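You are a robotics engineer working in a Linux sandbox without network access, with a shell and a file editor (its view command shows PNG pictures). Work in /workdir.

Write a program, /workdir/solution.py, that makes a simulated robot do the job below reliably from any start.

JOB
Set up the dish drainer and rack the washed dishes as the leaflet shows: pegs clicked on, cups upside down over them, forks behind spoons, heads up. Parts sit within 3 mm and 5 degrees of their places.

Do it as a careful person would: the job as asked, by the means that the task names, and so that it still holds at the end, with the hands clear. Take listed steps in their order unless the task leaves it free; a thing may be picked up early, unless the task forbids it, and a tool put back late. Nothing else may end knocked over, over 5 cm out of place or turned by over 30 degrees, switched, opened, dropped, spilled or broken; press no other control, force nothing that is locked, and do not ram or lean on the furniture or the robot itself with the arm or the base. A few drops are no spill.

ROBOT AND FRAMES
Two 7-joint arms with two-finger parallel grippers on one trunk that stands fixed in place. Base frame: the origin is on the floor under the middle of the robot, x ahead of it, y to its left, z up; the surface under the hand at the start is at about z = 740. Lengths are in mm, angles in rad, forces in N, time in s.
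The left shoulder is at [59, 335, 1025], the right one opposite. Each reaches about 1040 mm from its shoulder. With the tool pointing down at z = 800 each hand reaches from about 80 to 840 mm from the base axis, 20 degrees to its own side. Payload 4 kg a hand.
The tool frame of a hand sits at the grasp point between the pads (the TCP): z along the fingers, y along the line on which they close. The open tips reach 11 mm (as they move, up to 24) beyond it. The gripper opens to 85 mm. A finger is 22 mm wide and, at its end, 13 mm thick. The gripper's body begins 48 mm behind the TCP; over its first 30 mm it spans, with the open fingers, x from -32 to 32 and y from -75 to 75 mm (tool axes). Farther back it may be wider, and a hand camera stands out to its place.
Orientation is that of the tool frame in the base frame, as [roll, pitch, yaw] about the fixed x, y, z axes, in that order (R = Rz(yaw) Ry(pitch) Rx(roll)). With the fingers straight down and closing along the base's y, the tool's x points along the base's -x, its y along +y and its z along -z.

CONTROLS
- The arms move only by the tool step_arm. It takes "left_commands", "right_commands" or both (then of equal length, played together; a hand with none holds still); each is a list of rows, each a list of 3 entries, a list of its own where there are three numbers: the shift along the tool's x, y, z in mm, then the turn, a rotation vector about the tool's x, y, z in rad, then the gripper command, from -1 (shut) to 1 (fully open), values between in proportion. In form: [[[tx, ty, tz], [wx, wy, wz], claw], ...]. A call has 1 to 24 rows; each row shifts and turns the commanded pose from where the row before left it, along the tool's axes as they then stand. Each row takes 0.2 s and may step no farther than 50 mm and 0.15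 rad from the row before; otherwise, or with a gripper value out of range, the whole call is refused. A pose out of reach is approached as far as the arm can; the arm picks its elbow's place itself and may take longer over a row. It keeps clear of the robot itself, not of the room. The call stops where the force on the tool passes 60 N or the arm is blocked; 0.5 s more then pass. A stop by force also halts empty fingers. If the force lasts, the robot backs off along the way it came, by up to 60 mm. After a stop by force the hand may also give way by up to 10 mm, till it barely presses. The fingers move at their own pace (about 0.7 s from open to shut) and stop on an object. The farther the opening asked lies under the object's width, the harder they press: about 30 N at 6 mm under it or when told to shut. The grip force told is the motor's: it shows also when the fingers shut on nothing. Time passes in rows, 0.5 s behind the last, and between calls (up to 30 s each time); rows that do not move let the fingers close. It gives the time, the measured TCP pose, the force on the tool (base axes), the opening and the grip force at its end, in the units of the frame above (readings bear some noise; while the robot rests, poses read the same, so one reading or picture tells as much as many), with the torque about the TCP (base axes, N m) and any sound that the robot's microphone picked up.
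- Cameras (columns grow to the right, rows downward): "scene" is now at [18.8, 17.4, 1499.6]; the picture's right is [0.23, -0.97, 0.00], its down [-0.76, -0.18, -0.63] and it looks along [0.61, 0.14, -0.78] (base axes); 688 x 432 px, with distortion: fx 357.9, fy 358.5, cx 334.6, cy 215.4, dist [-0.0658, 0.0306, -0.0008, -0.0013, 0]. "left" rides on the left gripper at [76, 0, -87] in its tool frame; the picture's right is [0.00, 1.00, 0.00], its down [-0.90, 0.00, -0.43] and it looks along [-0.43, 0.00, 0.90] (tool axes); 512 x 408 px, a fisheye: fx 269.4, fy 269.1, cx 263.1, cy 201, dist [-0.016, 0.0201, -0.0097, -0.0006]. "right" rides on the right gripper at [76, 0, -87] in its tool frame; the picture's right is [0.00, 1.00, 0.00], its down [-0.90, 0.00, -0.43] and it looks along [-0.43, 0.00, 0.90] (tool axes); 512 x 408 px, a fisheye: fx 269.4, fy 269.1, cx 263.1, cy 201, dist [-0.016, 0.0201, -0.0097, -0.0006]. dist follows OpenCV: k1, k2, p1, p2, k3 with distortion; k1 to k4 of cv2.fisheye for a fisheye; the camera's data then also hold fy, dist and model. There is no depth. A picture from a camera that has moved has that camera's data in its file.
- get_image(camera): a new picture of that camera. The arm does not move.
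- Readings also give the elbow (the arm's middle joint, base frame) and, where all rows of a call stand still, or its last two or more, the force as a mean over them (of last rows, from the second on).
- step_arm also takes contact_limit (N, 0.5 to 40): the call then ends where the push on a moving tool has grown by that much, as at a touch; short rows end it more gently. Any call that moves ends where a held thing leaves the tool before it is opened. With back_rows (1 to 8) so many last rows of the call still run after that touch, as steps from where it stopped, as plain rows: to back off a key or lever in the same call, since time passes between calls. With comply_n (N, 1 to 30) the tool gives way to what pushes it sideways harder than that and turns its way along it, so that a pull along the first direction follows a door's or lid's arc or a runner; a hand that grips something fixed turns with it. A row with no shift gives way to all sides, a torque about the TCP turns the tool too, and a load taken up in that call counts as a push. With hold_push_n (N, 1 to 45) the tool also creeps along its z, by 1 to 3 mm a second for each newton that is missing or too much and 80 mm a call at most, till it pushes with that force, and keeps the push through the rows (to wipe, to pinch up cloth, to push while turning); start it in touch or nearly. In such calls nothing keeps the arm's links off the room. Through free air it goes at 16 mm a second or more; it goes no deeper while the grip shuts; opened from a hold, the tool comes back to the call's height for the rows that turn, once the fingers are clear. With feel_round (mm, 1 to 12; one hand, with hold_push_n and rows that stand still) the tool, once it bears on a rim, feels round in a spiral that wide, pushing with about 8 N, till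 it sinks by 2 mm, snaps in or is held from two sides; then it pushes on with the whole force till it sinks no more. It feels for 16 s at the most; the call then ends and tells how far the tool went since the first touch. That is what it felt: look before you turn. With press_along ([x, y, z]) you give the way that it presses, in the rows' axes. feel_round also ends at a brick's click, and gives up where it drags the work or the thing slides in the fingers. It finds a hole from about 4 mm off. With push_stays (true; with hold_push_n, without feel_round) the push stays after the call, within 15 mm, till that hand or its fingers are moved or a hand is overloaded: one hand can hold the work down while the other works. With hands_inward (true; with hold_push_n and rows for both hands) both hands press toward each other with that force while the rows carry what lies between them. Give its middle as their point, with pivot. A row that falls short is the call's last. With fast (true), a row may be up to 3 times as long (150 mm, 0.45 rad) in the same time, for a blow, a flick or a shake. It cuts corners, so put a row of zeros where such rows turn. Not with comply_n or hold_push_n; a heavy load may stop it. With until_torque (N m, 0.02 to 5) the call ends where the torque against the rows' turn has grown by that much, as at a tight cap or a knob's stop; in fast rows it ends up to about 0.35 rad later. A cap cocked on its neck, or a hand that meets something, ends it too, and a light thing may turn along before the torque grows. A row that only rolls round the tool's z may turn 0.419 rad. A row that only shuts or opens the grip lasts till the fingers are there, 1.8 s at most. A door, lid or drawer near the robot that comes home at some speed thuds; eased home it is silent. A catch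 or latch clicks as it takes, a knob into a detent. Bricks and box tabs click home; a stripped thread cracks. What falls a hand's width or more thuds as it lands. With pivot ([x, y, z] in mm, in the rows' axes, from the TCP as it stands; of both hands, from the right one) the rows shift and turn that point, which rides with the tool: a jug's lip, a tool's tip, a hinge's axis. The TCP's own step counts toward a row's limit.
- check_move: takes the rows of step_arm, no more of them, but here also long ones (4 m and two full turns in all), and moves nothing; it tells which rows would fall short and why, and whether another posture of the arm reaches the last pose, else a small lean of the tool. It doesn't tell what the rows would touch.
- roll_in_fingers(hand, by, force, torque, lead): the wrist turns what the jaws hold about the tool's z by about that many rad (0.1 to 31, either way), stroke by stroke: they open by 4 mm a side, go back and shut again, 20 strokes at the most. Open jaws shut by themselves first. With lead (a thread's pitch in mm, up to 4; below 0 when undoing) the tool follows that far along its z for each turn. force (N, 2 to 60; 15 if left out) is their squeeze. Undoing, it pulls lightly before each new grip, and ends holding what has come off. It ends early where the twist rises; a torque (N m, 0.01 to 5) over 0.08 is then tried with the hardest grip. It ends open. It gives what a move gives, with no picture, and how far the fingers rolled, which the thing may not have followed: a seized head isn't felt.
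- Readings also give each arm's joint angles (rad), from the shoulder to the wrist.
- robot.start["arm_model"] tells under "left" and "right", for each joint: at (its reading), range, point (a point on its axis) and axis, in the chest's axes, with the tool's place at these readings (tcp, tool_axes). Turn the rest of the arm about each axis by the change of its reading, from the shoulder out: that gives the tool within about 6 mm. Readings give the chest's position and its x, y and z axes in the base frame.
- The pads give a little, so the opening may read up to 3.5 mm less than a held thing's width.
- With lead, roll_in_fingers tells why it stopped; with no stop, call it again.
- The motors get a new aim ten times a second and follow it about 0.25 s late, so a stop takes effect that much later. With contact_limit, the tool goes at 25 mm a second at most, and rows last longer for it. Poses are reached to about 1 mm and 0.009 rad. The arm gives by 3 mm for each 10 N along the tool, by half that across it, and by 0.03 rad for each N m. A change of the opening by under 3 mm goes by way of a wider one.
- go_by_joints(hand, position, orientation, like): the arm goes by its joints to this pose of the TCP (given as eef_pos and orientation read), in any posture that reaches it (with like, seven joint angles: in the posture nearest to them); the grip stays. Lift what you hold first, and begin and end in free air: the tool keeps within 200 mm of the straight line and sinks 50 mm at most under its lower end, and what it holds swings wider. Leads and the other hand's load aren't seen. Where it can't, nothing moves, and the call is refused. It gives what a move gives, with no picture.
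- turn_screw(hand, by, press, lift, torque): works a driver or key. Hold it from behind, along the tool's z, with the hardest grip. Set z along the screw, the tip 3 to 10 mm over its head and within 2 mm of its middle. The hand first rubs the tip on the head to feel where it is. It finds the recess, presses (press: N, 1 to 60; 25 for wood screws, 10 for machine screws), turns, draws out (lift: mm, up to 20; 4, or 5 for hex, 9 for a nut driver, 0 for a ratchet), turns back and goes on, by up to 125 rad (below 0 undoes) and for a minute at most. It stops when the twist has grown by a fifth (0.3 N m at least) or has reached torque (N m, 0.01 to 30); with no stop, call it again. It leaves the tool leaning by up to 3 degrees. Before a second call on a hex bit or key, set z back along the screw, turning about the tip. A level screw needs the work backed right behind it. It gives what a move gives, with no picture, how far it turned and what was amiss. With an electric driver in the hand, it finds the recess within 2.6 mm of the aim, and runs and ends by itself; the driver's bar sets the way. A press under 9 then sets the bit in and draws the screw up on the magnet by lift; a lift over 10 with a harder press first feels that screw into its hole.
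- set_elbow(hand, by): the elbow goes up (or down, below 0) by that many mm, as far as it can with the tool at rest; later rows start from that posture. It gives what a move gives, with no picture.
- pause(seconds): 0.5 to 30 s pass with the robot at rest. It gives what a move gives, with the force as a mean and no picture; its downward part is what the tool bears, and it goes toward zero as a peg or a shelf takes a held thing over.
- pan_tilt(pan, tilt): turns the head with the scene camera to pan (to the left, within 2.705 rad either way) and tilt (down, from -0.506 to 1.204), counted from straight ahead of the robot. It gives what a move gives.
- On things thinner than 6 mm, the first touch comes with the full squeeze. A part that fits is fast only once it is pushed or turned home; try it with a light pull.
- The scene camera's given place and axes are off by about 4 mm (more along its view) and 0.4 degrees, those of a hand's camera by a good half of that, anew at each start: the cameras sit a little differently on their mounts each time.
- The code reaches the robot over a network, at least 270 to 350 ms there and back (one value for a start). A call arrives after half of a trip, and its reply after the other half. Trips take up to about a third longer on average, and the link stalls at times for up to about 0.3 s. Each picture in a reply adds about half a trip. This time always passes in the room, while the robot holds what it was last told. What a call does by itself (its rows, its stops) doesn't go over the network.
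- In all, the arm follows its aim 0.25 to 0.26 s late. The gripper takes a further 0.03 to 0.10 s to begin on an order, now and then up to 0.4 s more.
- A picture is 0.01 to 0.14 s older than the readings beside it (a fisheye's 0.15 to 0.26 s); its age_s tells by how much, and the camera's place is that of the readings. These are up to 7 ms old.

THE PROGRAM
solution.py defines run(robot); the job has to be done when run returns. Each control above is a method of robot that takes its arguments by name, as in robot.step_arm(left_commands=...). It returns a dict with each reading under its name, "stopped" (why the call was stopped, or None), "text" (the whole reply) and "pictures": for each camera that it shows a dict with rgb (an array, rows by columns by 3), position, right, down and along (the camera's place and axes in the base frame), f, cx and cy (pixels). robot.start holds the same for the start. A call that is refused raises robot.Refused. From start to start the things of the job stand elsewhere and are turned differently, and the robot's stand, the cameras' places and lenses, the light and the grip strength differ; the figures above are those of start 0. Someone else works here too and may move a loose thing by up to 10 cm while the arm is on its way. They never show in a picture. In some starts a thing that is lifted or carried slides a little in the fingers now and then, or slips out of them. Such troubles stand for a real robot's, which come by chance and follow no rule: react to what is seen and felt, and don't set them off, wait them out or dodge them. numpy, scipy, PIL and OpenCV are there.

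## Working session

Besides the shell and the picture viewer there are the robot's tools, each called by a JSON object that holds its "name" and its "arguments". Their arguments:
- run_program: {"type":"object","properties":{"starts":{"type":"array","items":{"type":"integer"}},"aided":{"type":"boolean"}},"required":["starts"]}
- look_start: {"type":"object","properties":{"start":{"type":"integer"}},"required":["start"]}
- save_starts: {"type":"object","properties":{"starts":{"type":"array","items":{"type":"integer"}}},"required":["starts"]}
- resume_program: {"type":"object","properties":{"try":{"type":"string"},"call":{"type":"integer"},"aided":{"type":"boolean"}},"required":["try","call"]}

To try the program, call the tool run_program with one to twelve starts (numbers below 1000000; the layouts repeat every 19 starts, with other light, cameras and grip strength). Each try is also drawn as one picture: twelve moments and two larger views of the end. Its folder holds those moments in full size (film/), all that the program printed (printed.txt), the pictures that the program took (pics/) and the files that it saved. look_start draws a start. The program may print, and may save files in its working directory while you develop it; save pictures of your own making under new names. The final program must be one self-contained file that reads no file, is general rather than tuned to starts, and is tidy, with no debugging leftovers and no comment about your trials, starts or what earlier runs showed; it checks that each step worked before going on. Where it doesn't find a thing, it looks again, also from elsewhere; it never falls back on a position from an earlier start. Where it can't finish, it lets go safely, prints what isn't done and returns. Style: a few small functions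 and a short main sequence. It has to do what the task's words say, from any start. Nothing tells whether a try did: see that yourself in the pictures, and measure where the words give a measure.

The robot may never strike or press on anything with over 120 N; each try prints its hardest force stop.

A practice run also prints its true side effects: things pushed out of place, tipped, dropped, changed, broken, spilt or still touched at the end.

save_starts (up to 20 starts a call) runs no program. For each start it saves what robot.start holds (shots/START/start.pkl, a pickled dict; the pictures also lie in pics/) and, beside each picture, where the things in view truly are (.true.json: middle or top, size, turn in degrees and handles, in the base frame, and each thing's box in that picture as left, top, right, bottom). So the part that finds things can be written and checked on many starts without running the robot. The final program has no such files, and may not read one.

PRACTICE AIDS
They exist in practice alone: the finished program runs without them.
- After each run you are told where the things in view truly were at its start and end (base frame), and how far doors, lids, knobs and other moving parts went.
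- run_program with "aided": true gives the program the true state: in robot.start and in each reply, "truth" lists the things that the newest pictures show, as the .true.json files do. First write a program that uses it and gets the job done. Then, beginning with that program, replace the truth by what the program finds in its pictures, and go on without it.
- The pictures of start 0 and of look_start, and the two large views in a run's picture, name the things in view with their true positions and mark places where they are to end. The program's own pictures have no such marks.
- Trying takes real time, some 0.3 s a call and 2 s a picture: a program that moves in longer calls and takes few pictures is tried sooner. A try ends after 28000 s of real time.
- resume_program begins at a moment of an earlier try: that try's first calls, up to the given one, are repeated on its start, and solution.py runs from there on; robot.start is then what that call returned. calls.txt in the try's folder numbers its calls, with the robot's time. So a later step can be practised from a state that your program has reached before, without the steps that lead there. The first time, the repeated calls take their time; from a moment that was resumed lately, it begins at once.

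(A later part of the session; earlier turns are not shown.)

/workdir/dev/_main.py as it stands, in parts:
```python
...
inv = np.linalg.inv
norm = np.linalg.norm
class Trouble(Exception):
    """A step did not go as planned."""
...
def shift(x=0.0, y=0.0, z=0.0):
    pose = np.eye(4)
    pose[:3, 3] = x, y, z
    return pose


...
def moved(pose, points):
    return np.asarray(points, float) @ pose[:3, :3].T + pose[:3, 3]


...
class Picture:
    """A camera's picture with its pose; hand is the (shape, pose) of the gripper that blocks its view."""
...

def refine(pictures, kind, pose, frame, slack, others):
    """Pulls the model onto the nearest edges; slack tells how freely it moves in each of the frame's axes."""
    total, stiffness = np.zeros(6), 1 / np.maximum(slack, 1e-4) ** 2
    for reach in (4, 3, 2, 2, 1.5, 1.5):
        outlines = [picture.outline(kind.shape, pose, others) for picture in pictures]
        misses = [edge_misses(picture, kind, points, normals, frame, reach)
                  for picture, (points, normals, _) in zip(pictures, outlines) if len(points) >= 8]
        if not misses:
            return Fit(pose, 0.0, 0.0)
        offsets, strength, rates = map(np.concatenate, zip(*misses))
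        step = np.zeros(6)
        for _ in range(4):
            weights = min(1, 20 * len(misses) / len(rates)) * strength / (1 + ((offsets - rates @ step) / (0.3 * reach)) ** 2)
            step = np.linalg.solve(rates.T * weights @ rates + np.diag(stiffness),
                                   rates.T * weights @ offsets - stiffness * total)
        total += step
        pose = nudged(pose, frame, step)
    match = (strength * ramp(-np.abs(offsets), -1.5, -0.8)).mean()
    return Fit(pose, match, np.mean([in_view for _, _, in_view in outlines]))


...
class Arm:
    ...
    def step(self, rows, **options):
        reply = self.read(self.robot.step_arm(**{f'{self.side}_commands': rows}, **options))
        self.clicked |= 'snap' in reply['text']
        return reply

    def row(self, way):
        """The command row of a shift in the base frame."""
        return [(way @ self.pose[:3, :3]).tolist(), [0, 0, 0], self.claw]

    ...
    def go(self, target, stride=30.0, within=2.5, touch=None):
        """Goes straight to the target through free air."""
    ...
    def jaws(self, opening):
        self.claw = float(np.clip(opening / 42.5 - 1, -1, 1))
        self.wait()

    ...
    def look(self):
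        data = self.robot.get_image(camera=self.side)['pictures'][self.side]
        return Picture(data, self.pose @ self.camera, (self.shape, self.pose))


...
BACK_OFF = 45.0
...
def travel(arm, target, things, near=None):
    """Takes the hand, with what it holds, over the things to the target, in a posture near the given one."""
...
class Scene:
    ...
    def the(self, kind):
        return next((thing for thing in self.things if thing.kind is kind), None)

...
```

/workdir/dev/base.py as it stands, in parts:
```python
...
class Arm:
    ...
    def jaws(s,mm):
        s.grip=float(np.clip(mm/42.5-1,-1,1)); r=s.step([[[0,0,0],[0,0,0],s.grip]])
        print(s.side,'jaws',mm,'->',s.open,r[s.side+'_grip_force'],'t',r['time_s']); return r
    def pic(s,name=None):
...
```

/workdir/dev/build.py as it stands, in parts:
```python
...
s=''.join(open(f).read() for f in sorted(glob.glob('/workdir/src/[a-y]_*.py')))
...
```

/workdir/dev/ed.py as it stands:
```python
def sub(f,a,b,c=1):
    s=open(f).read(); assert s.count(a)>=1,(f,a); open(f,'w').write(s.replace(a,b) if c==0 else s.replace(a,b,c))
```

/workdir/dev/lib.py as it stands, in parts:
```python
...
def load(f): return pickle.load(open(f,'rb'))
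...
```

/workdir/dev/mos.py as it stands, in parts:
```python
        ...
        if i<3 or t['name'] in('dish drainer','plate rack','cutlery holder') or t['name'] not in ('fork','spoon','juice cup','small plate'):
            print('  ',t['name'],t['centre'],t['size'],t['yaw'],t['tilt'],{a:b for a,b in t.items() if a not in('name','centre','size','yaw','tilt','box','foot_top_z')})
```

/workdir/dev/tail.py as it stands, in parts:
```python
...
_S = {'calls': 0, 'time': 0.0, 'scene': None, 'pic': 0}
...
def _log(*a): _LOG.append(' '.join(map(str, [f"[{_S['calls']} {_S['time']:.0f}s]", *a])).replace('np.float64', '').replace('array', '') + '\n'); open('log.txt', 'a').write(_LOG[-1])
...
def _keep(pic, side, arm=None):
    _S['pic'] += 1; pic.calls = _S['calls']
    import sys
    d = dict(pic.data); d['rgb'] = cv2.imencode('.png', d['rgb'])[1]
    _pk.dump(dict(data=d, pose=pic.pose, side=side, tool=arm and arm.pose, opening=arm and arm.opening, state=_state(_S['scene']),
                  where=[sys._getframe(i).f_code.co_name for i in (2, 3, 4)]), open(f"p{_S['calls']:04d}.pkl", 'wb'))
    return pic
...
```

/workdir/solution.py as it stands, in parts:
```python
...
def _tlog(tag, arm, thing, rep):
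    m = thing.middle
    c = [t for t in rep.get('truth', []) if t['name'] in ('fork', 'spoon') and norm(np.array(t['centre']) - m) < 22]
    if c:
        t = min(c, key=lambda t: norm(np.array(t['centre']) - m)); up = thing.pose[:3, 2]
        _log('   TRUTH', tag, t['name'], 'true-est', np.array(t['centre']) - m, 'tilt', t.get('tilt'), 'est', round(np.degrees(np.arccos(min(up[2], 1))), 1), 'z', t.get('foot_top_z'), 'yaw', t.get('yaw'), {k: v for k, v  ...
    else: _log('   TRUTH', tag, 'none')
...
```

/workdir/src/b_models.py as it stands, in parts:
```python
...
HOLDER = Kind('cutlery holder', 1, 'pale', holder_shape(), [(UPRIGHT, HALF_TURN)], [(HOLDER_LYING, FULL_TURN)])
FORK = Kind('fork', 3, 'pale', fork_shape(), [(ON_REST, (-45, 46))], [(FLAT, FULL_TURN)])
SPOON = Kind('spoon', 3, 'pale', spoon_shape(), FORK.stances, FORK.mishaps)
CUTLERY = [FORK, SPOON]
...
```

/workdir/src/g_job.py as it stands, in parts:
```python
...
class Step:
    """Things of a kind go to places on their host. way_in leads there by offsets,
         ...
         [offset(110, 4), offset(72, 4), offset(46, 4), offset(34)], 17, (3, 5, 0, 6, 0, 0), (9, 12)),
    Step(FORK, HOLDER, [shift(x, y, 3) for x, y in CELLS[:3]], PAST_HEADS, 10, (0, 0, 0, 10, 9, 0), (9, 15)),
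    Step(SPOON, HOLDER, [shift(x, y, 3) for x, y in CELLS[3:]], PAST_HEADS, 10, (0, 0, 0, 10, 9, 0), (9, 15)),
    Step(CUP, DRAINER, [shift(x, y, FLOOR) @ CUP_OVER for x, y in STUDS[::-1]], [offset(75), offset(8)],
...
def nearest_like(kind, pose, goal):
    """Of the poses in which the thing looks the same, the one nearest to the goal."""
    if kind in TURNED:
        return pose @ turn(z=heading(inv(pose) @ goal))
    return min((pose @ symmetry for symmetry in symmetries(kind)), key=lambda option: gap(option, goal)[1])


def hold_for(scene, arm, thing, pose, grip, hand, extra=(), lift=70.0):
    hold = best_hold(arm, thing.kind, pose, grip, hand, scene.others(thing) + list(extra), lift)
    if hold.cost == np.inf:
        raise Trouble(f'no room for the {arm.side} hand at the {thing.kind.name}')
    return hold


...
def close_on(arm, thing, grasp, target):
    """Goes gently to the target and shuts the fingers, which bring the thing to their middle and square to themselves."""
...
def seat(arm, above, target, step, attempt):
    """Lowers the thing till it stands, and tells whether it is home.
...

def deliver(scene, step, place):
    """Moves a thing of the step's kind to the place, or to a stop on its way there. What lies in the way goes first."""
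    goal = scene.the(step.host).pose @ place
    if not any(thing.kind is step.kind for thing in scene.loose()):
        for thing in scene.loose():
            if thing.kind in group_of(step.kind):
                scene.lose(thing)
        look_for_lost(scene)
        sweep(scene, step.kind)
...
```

```bash
cd /workdir && cat dev/ed.py && python - <<'E'
import sys; sys.path.insert(0,'dev')
from ed import sub
f='src/g_job.py'
sub(f,"Step(FORK, HOLDER, [shift(x, y, 3) for","Step(FORK, HOLDER, [shift(x, y, 4) for")
sub(f,"Step(SPOON, HOLDER, [shift(x, y, 3) for","Step(SPOON, HOLDER, [shift(x, y, 4) for")
sub(f,'''def deliver(scene, step, place):''','''def stand_again(scene, arm, thing, step, place):
    """Takes hold of a piece of cutlery that has tipped in its cell, and stands it on its end."""
    grasp = arm.grasp
    hold = hold_for(scene, arm, thing, thing.pose, grasp.pose, grasp.leaving, lift=10)
    travel(arm, hold.pose @ shift(z=-25), scene.things, hold.joints)
    close_on(arm, thing, grasp, hold.pose)
    goal = nearest_like(thing.kind, scene.the(step.host).pose @ place, thing.pose)
    arm.go(shift(z=8) @ goal @ inv(arm.held))
    check_load(scene, arm, arm.look())
    if not seat(arm, shift(z=8) @ goal @ inv(arm.held), goal @ inv(arm.held), step, 0):
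        raise Trouble(f'the {thing.kind.name} does not go into its place')
    let_go(arm)
    check_place(scene, arm, thing, step, place)


def deliver(scene, step, place):''')
E
cat > dev/exp_lean.py <<'E'

def _tlog(tag, arm, thing, rep):
    m = thing.middle
    c = [t for t in rep.get('truth', []) if t['name'] == thing.kind.name and norm(np.array(t['centre']) - m) < 22]
    if c:
        t = min(c, key=lambda t: norm(np.array(t['centre']) - m)); up = thing.pose[:3, 2]
        h = _S['scene'].the(HOLDER).pose
        _log('   TRUTH', tag, t['name'], 'true-est', (np.array(t['centre']) - m) @ h[:3, :3], 'cell', moved(inv(h), np.array(t['centre']))[:2] - _S['place'][:2, 3], 'tilt', t.get('tilt'), 'est', round(np.degrees(np.arccos(min(up[2], 1))), 1), 'z', t.get('foot_top_z'), 'F', arm.force, round(arm.opening, 1))
    else: _log('   TRUTH', tag, 'none')
_rd = Arm.read
def _read(s, reply):
    _S['grip'] = reply.get(s.side + '_grip_force'); return _rd(s, reply)
Arm.read = _read
def _look3(s):
    rep = _S['rep'] = s.robot.get_image(camera=s.side)
    return _keep(Picture(rep['pictures'][s.side], s.pose @ s.camera, (s.shape, s.pose)), s.side, s)
Arm.look = _look3
_let0 = let_go
_VAR = itertools.cycle('BCDE')
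def _cl(w): return float(w / 42.5 - 1)
def let_go(arm):
    thing = arm.load
    if thing.kind not in CUTLERY: return _let0(arm)
    v = _S['var'] = next(_VAR); arm.load = None; out = [(round(arm.opening, 1), arm.force.round(1).tolist())]
    if v in 'CE':
        arm.step([arm.row(np.array([0, 0, 0.9])), arm.still, arm.still]); out.append(arm.force.round(1).tolist())
    if v in 'BE':
        for w in (6, 9.1, 12.2, 15.3):
            arm.jaws(w); out.append((w, round(arm.opening, 1), _S['grip']))
    if v == 'D':
        arm.step([[[0, 0, 0], [0, 0, 0], _cl(w)] for w in np.linspace(4, 14, 21)]); out.append((round(arm.opening, 1), _S['grip']))
    arm.jaws(18.5)
    _log('   RELEASE', v, *out)
    arm.go(arm.pose @ shift(z=-BACK_OFF), stride=15)
_cp0 = check_place
def check_place(sc, arm, thing, step, place):
    _cp0(sc, arm, thing, step, place)
    if thing.kind in CUTLERY: _tlog('after ' + _S['var'], arm, thing, _S['rep'])
_cl0 = check_load
def check_load(sc, arm, pic):
    _cl0(sc, arm, pic)
    if arm.load.kind in CUTLERY and _S.get('again'): _tlog('held', arm, arm.load, _S['rep'])
_put0 = put
def put(sc, arm, step, place):
    _S['place'], _S['arm'], _S['thing'] = place, arm, arm.load
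    _put0(sc, arm, step, place)
_dl0 = deliver
def deliver(sc, step, place):
    _S['thing'] = None; _S['again'] = False
    _dl0(sc, step, place)
    if step.kind in CUTLERY and _S['thing']:
        _S['again'] = True
        for _ in range(6): stand_again(sc, _S['arm'], _S['thing'], step, place)
E
python dev/build.py --exp dev/exp_lean.py --skip "plate rack,peg,plate,cup" --caps 500,640
```

```text
def sub(f,a,b,c=1):
    s=open(f).read(); assert s.count(a)>=1,(f,a); open(f,'w').write(s.replace(a,b) if c==0 else s.replace(a,b,c))
```

{"name": "run_program", "arguments": {"starts": [39,40,44,45], "aided": true}}

```text
start 39: the program ran to its end; ended at 714 s after 325 calls; force stops 0; side effects: none; picture: runs/037_start39/film.png
truly, at the start (base frame, mm): dish drainer middle [594.0, 81.0, 752.0], turned -89.0 degrees; plate rack middle [360.0, 201.0, 778.0], turned -87.0 degrees; small plate middle [408.0, 380.0, 752.0], turned -170.0 degrees; small plate middle [382.0, 575.0, 752.0], turned 15.0 degrees; small plate middle [576.0, 341.0, 752.0], turned -87.0 degrees; small plate middle [616.0, 519.0, 752.0], turned 82.0 degrees; juice cup middle [541.0, -147.0, 776.0], turned -150.0 degrees; juice cup middle [560.0, -245.0, 776.0], turned -106.0 degrees; juice cup middle [539.0, -358.0, 776.0], turned -91.0 degrees; juice cup middle [705.0, -335.0, 776.0], turned -58.0 degrees; cutlery holder middle [668.0, -186.0, 779.0], turned 87.0 degrees; fork middle [373.0, -168.0, 758.0], turned 102.0 degrees; fork middle [399.0, -291.0, 758.0], turned 102.0 degrees; fork middle [407.0, -332.0, 758.0], turned 102.0 degrees; spoon middle [382.0, -209.0, 758.0], turned 102.0 degrees; spoon middle [390.0, -250.0, 758.0], turned 102.0 degrees
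truly, at the end (base frame, mm): dish drainer middle [594.0, 81.0, 752.0], turned -89.0 degrees; plate rack middle [360.0, 201.0, 778.0], turned -87.0 degrees; small plate middle [408.0, 380.0, 752.0], turned -170.0 degrees; small plate middle [382.0, 575.0, 752.0], turned 15.0 degrees; small plate middle [576.0, 341.0, 752.0], turned -87.0 degrees; small plate middle [616.0, 519.0, 752.0], turned 82.0 degrees; juice cup middle [541.0, -147.0, 776.0], turned -150.0 degrees; juice cup middle [560.0, -245.0, 776.0], turned -106.0 degrees; juice cup middle [539.0, -358.0, 776.0], turned -91.0 degrees; juice cup middle [705.0, -335.0, 776.0], turned -58.0 degrees; cutlery holder middle [643.0, -3.0, 787.0], turned 91.0 degrees; fork middle [664.0, 32.0, 829.0], turned 91.0 degrees; fork middle [653.0, -3.0, 829.0], turned 91.0 degrees; fork middle [407.0, -332.0, 758.0], turned 102.0 degrees; spoon middle [382.0, -209.0, 758.0], turned 102.0 degrees; spoon middle [390.0, -250.0, 758.0], turned 102.0 degrees
[325 713s] FINISHED

start 40: the program ran to its end; ended at 683 s after 326 calls; force stops 0; side effects: none; picture: runs/037_start40/film.png
truly, at the start (base frame, mm): dish drainer middle [537.0, 111.0, 752.0], turned -95.0 degrees; plate rack middle [336.0, 222.0, 778.0], turned -97.0 degrees; small plate middle [386.0, 446.0, 752.0], turned 175.0 degrees; small plate middle [427.0, 624.0, 752.0], turned 71.0 degrees; small plate middle [589.0, 395.0, 752.0], turned -34.0 degrees; small plate middle [715.0, 592.0, 752.0], turned -120.0 degrees; juice cup middle [499.0, -128.0, 776.0], turned -90.0 degrees; juice cup middle [492.0, -226.0, 776.0], turned -86.0 degrees; juice cup middle [491.0, -326.0, 776.0], turned -96.0 degrees; juice cup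 middle [598.0, -302.0, 776.0], turned -86.0 degrees; cutlery holder middle [632.0, -132.0, 779.0], turned 7.0 degrees; fork middle [362.0, -125.0, 758.0], turned 82.0 degrees; fork middle [344.0, -250.0, 758.0], turned 82.0 degrees; fork middle [338.0, -291.0, 758.0], turned 82.0 degrees; spoon middle [356.0, -167.0, 758.0], turned 82.0 degrees; spoon middle [350.0, -208.0, 758.0], turned 82.0 degrees
truly, at the end (base frame, mm): dish drainer middle [536.0, 111.0, 752.0], turned -95.0 degrees; plate rack middle [336.0, 222.0, 778.0], turned -97.0 degrees; small plate middle [386.0, 446.0, 752.0], turned 175.0 degrees; small plate middle [427.0, 624.0, 752.0], turned 71.0 degrees; small plate middle [589.0, 395.0, 752.0], turned -34.0 degrees; small plate middle [715.0, 592.0, 752.0], turned -120.0 degrees; juice cup middle [499.0, -128.0, 776.0], turned -90.0 degrees; juice cup middle [559.0, -230.0, 776.0], turned -78.0 degrees; juice cup middle [491.0, -326.0, 776.0], turned -96.0 degrees; juice cup middle [598.0, -302.0, 776.0], turned -86.0 degrees; cutlery holder middle [576.0, 21.0, 787.0], turned 85.0 degrees; fork middle [598.0, 20.0, 829.0], turned 85.0 degrees; fork middle [601.0, 53.0, 829.0], turned 85.0 degrees; fork middle [338.0, -291.0, 758.0], turned 82.0 degrees; spoon middle [356.0, -167.0, 758.0], turned 82.0 degrees; spoon middle [350.0, -208.0, 758.0], turned 82.0 degrees
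[322 683s] FINISHED

start 44: the program ran to its end; ended at 670 s after 326 calls; force stops 0; side effects: none; picture: runs/037_start44/film.png
truly, at the start (base frame, mm): dish drainer middle [682.0, -32.0, 752.0], turned -87.0 degrees; plate rack middle [484.0, 105.0, 778.0], turned -91.0 degrees; small plate middle [493.0, 267.0, 752.0], turned -98.0 degrees; small plate middle [518.0, 468.0, 752.0], turned 88.0 degrees; small plate middle [656.0, 227.0, 752.0], turned -96.0 degrees; small plate middle [753.0, 452.0, 752.0], turned -163.0 degrees; juice cup middle [681.0, -264.0, 776.0], turned -83.0 degrees; juice cup middle [650.0, -351.0, 776.0], turned -89.0 degrees; juice cup middle [641.0, -443.0, 776.0], turned -97.0 degrees; juice cup middle [720.0, -434.0, 776.0], turned -82.0 degrees; cutlery holder middle [815.0, -286.0, 779.0], turned 123.0 degrees; fork middle [506.0, -258.0, 758.0], turned 91.0 degrees; fork middle [507.0, -384.0, 758.0], turned 91.0 degrees; fork middle [508.0, -426.0, 758.0], turned 91.0 degrees; spoon middle [506.0, -300.0, 758.0], turned 91.0 degrees; spoon middle [507.0, -342.0, 758.0], turned 91.0 degrees
truly, at the end (base frame, mm): dish drainer middle [682.0, -32.0, 752.0], turned -87.0 degrees; plate rack middle [484.0, 105.0, 778.0], turned -91.0 degrees; small plate middle [493.0, 267.0, 752.0], turned -98.0 degrees; small plate middle [518.0, 468.0, 752.0], turned 88.0 degrees; small plate middle [656.0, 227.0, 752.0], turned -96.0 degrees; small plate middle [753.0, 452.0, 752.0], turned -163.0 degrees; juice cup middle [681.0, -264.0, 776.0], turned -83.0 degrees; juice cup middle [650.0, -351.0, 776.0], turned -89.0 degrees; juice cup middle [641.0, -443.0, 776.0], turned -97.0 degrees; juice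 cup middle [720.0, -434.0, 776.0], turned -82.0 degrees; cutlery holder middle [733.0, -115.0, 787.0], turned -87.0 degrees; fork middle [753.0, -78.0, 829.0], turned 93.0 degrees; fork middle [755.0, -113.0, 829.0], turned 93.0 degrees; fork middle [508.0, -426.0, 758.0], turned 91.0 degrees; spoon middle [506.0, -300.0, 758.0], turned 91.0 degrees; spoon middle [507.0, -342.0, 758.0], turned 91.0 degrees
[323 670s] FINISHED

start 45: the program ran to its end; ended at 848 s after 256 calls; force stops 0; side effects: none; picture: runs/037_start45/film.png
truly, at the start (base frame, mm): dish drainer middle [491.0, 30.0, 752.0], turned -92.0 degrees; plate rack middle [307.0, 118.0, 778.0], turned -91.0 degrees; small plate middle [321.0, 290.0, 752.0], turned -95.0 degrees; small plate middle [329.0, 464.0, 752.0], turned -97.0 degrees; small plate middle [521.0, 309.0, 752.0], turned -152.0 degrees; small plate middle [562.0, 527.0, 752.0], turned 13.0 degrees; juice cup middle [490.0, -196.0, 776.0], turned -80.0 degrees; juice cup middle [483.0, -302.0, 776.0], turned -100.0 degrees; juice cup middle [486.0, -427.0, 776.0], turned -91.0 degrees; juice cup middle [646.0, -324.0, 776.0], turned -97.0 degrees; cutlery holder middle [627.0, -216.0, 779.0], turned 59.0 degrees; fork middle [328.0, -246.0, 758.0], turned 93.0 degrees; fork middle [335.0, -371.0, 758.0], turned 93.0 degrees; fork middle [337.0, -413.0, 758.0], turned 93.0 degrees; spoon middle [330.0, -287.0, 758.0], turned 93.0 degrees; spoon middle [332.0, -329.0, 758.0], turned 93.0 degrees
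truly, at the end (base frame, mm): dish drainer middle [491.0, 30.0, 752.0], turned -92.0 degrees; plate rack middle [307.0, 118.0, 778.0], turned -91.0 degrees; small plate middle [321.0, 290.0, 752.0], turned -95.0 degrees; small plate middle [329.0, 464.0, 752.0], turned -97.0 degrees; small plate middle [521.0, 309.0, 752.0], turned -152.0 degrees; small plate middle [562.0, 527.0, 752.0], turned 13.0 degrees; juice cup middle [490.0, -196.0, 776.0], turned -80.0 degrees; juice cup middle [483.0, -302.0, 776.0], turned -100.0 degrees; juice cup middle [486.0, -427.0, 776.0], turned -91.0 degrees; juice cup middle [646.0, -324.0, 776.0], turned -97.0 degrees; cutlery holder middle [544.0, -56.0, 793.0], turned 88.0 degrees; fork middle [577.0, -23.0, 829.0], turned 88.0 degrees; fork middle [335.0, -371.0, 758.0], turned 93.0 degrees; fork middle [331.0, -242.0, 758.0], turned 93.0 degrees; spoon middle [330.0, -287.0, 758.0], turned 93.0 degrees; spoon middle [332.0, -329.0, 758.0], turned 93.0 degrees
[227 809s] !! FAILED _Cap()
[247 848s] FINISHED
```

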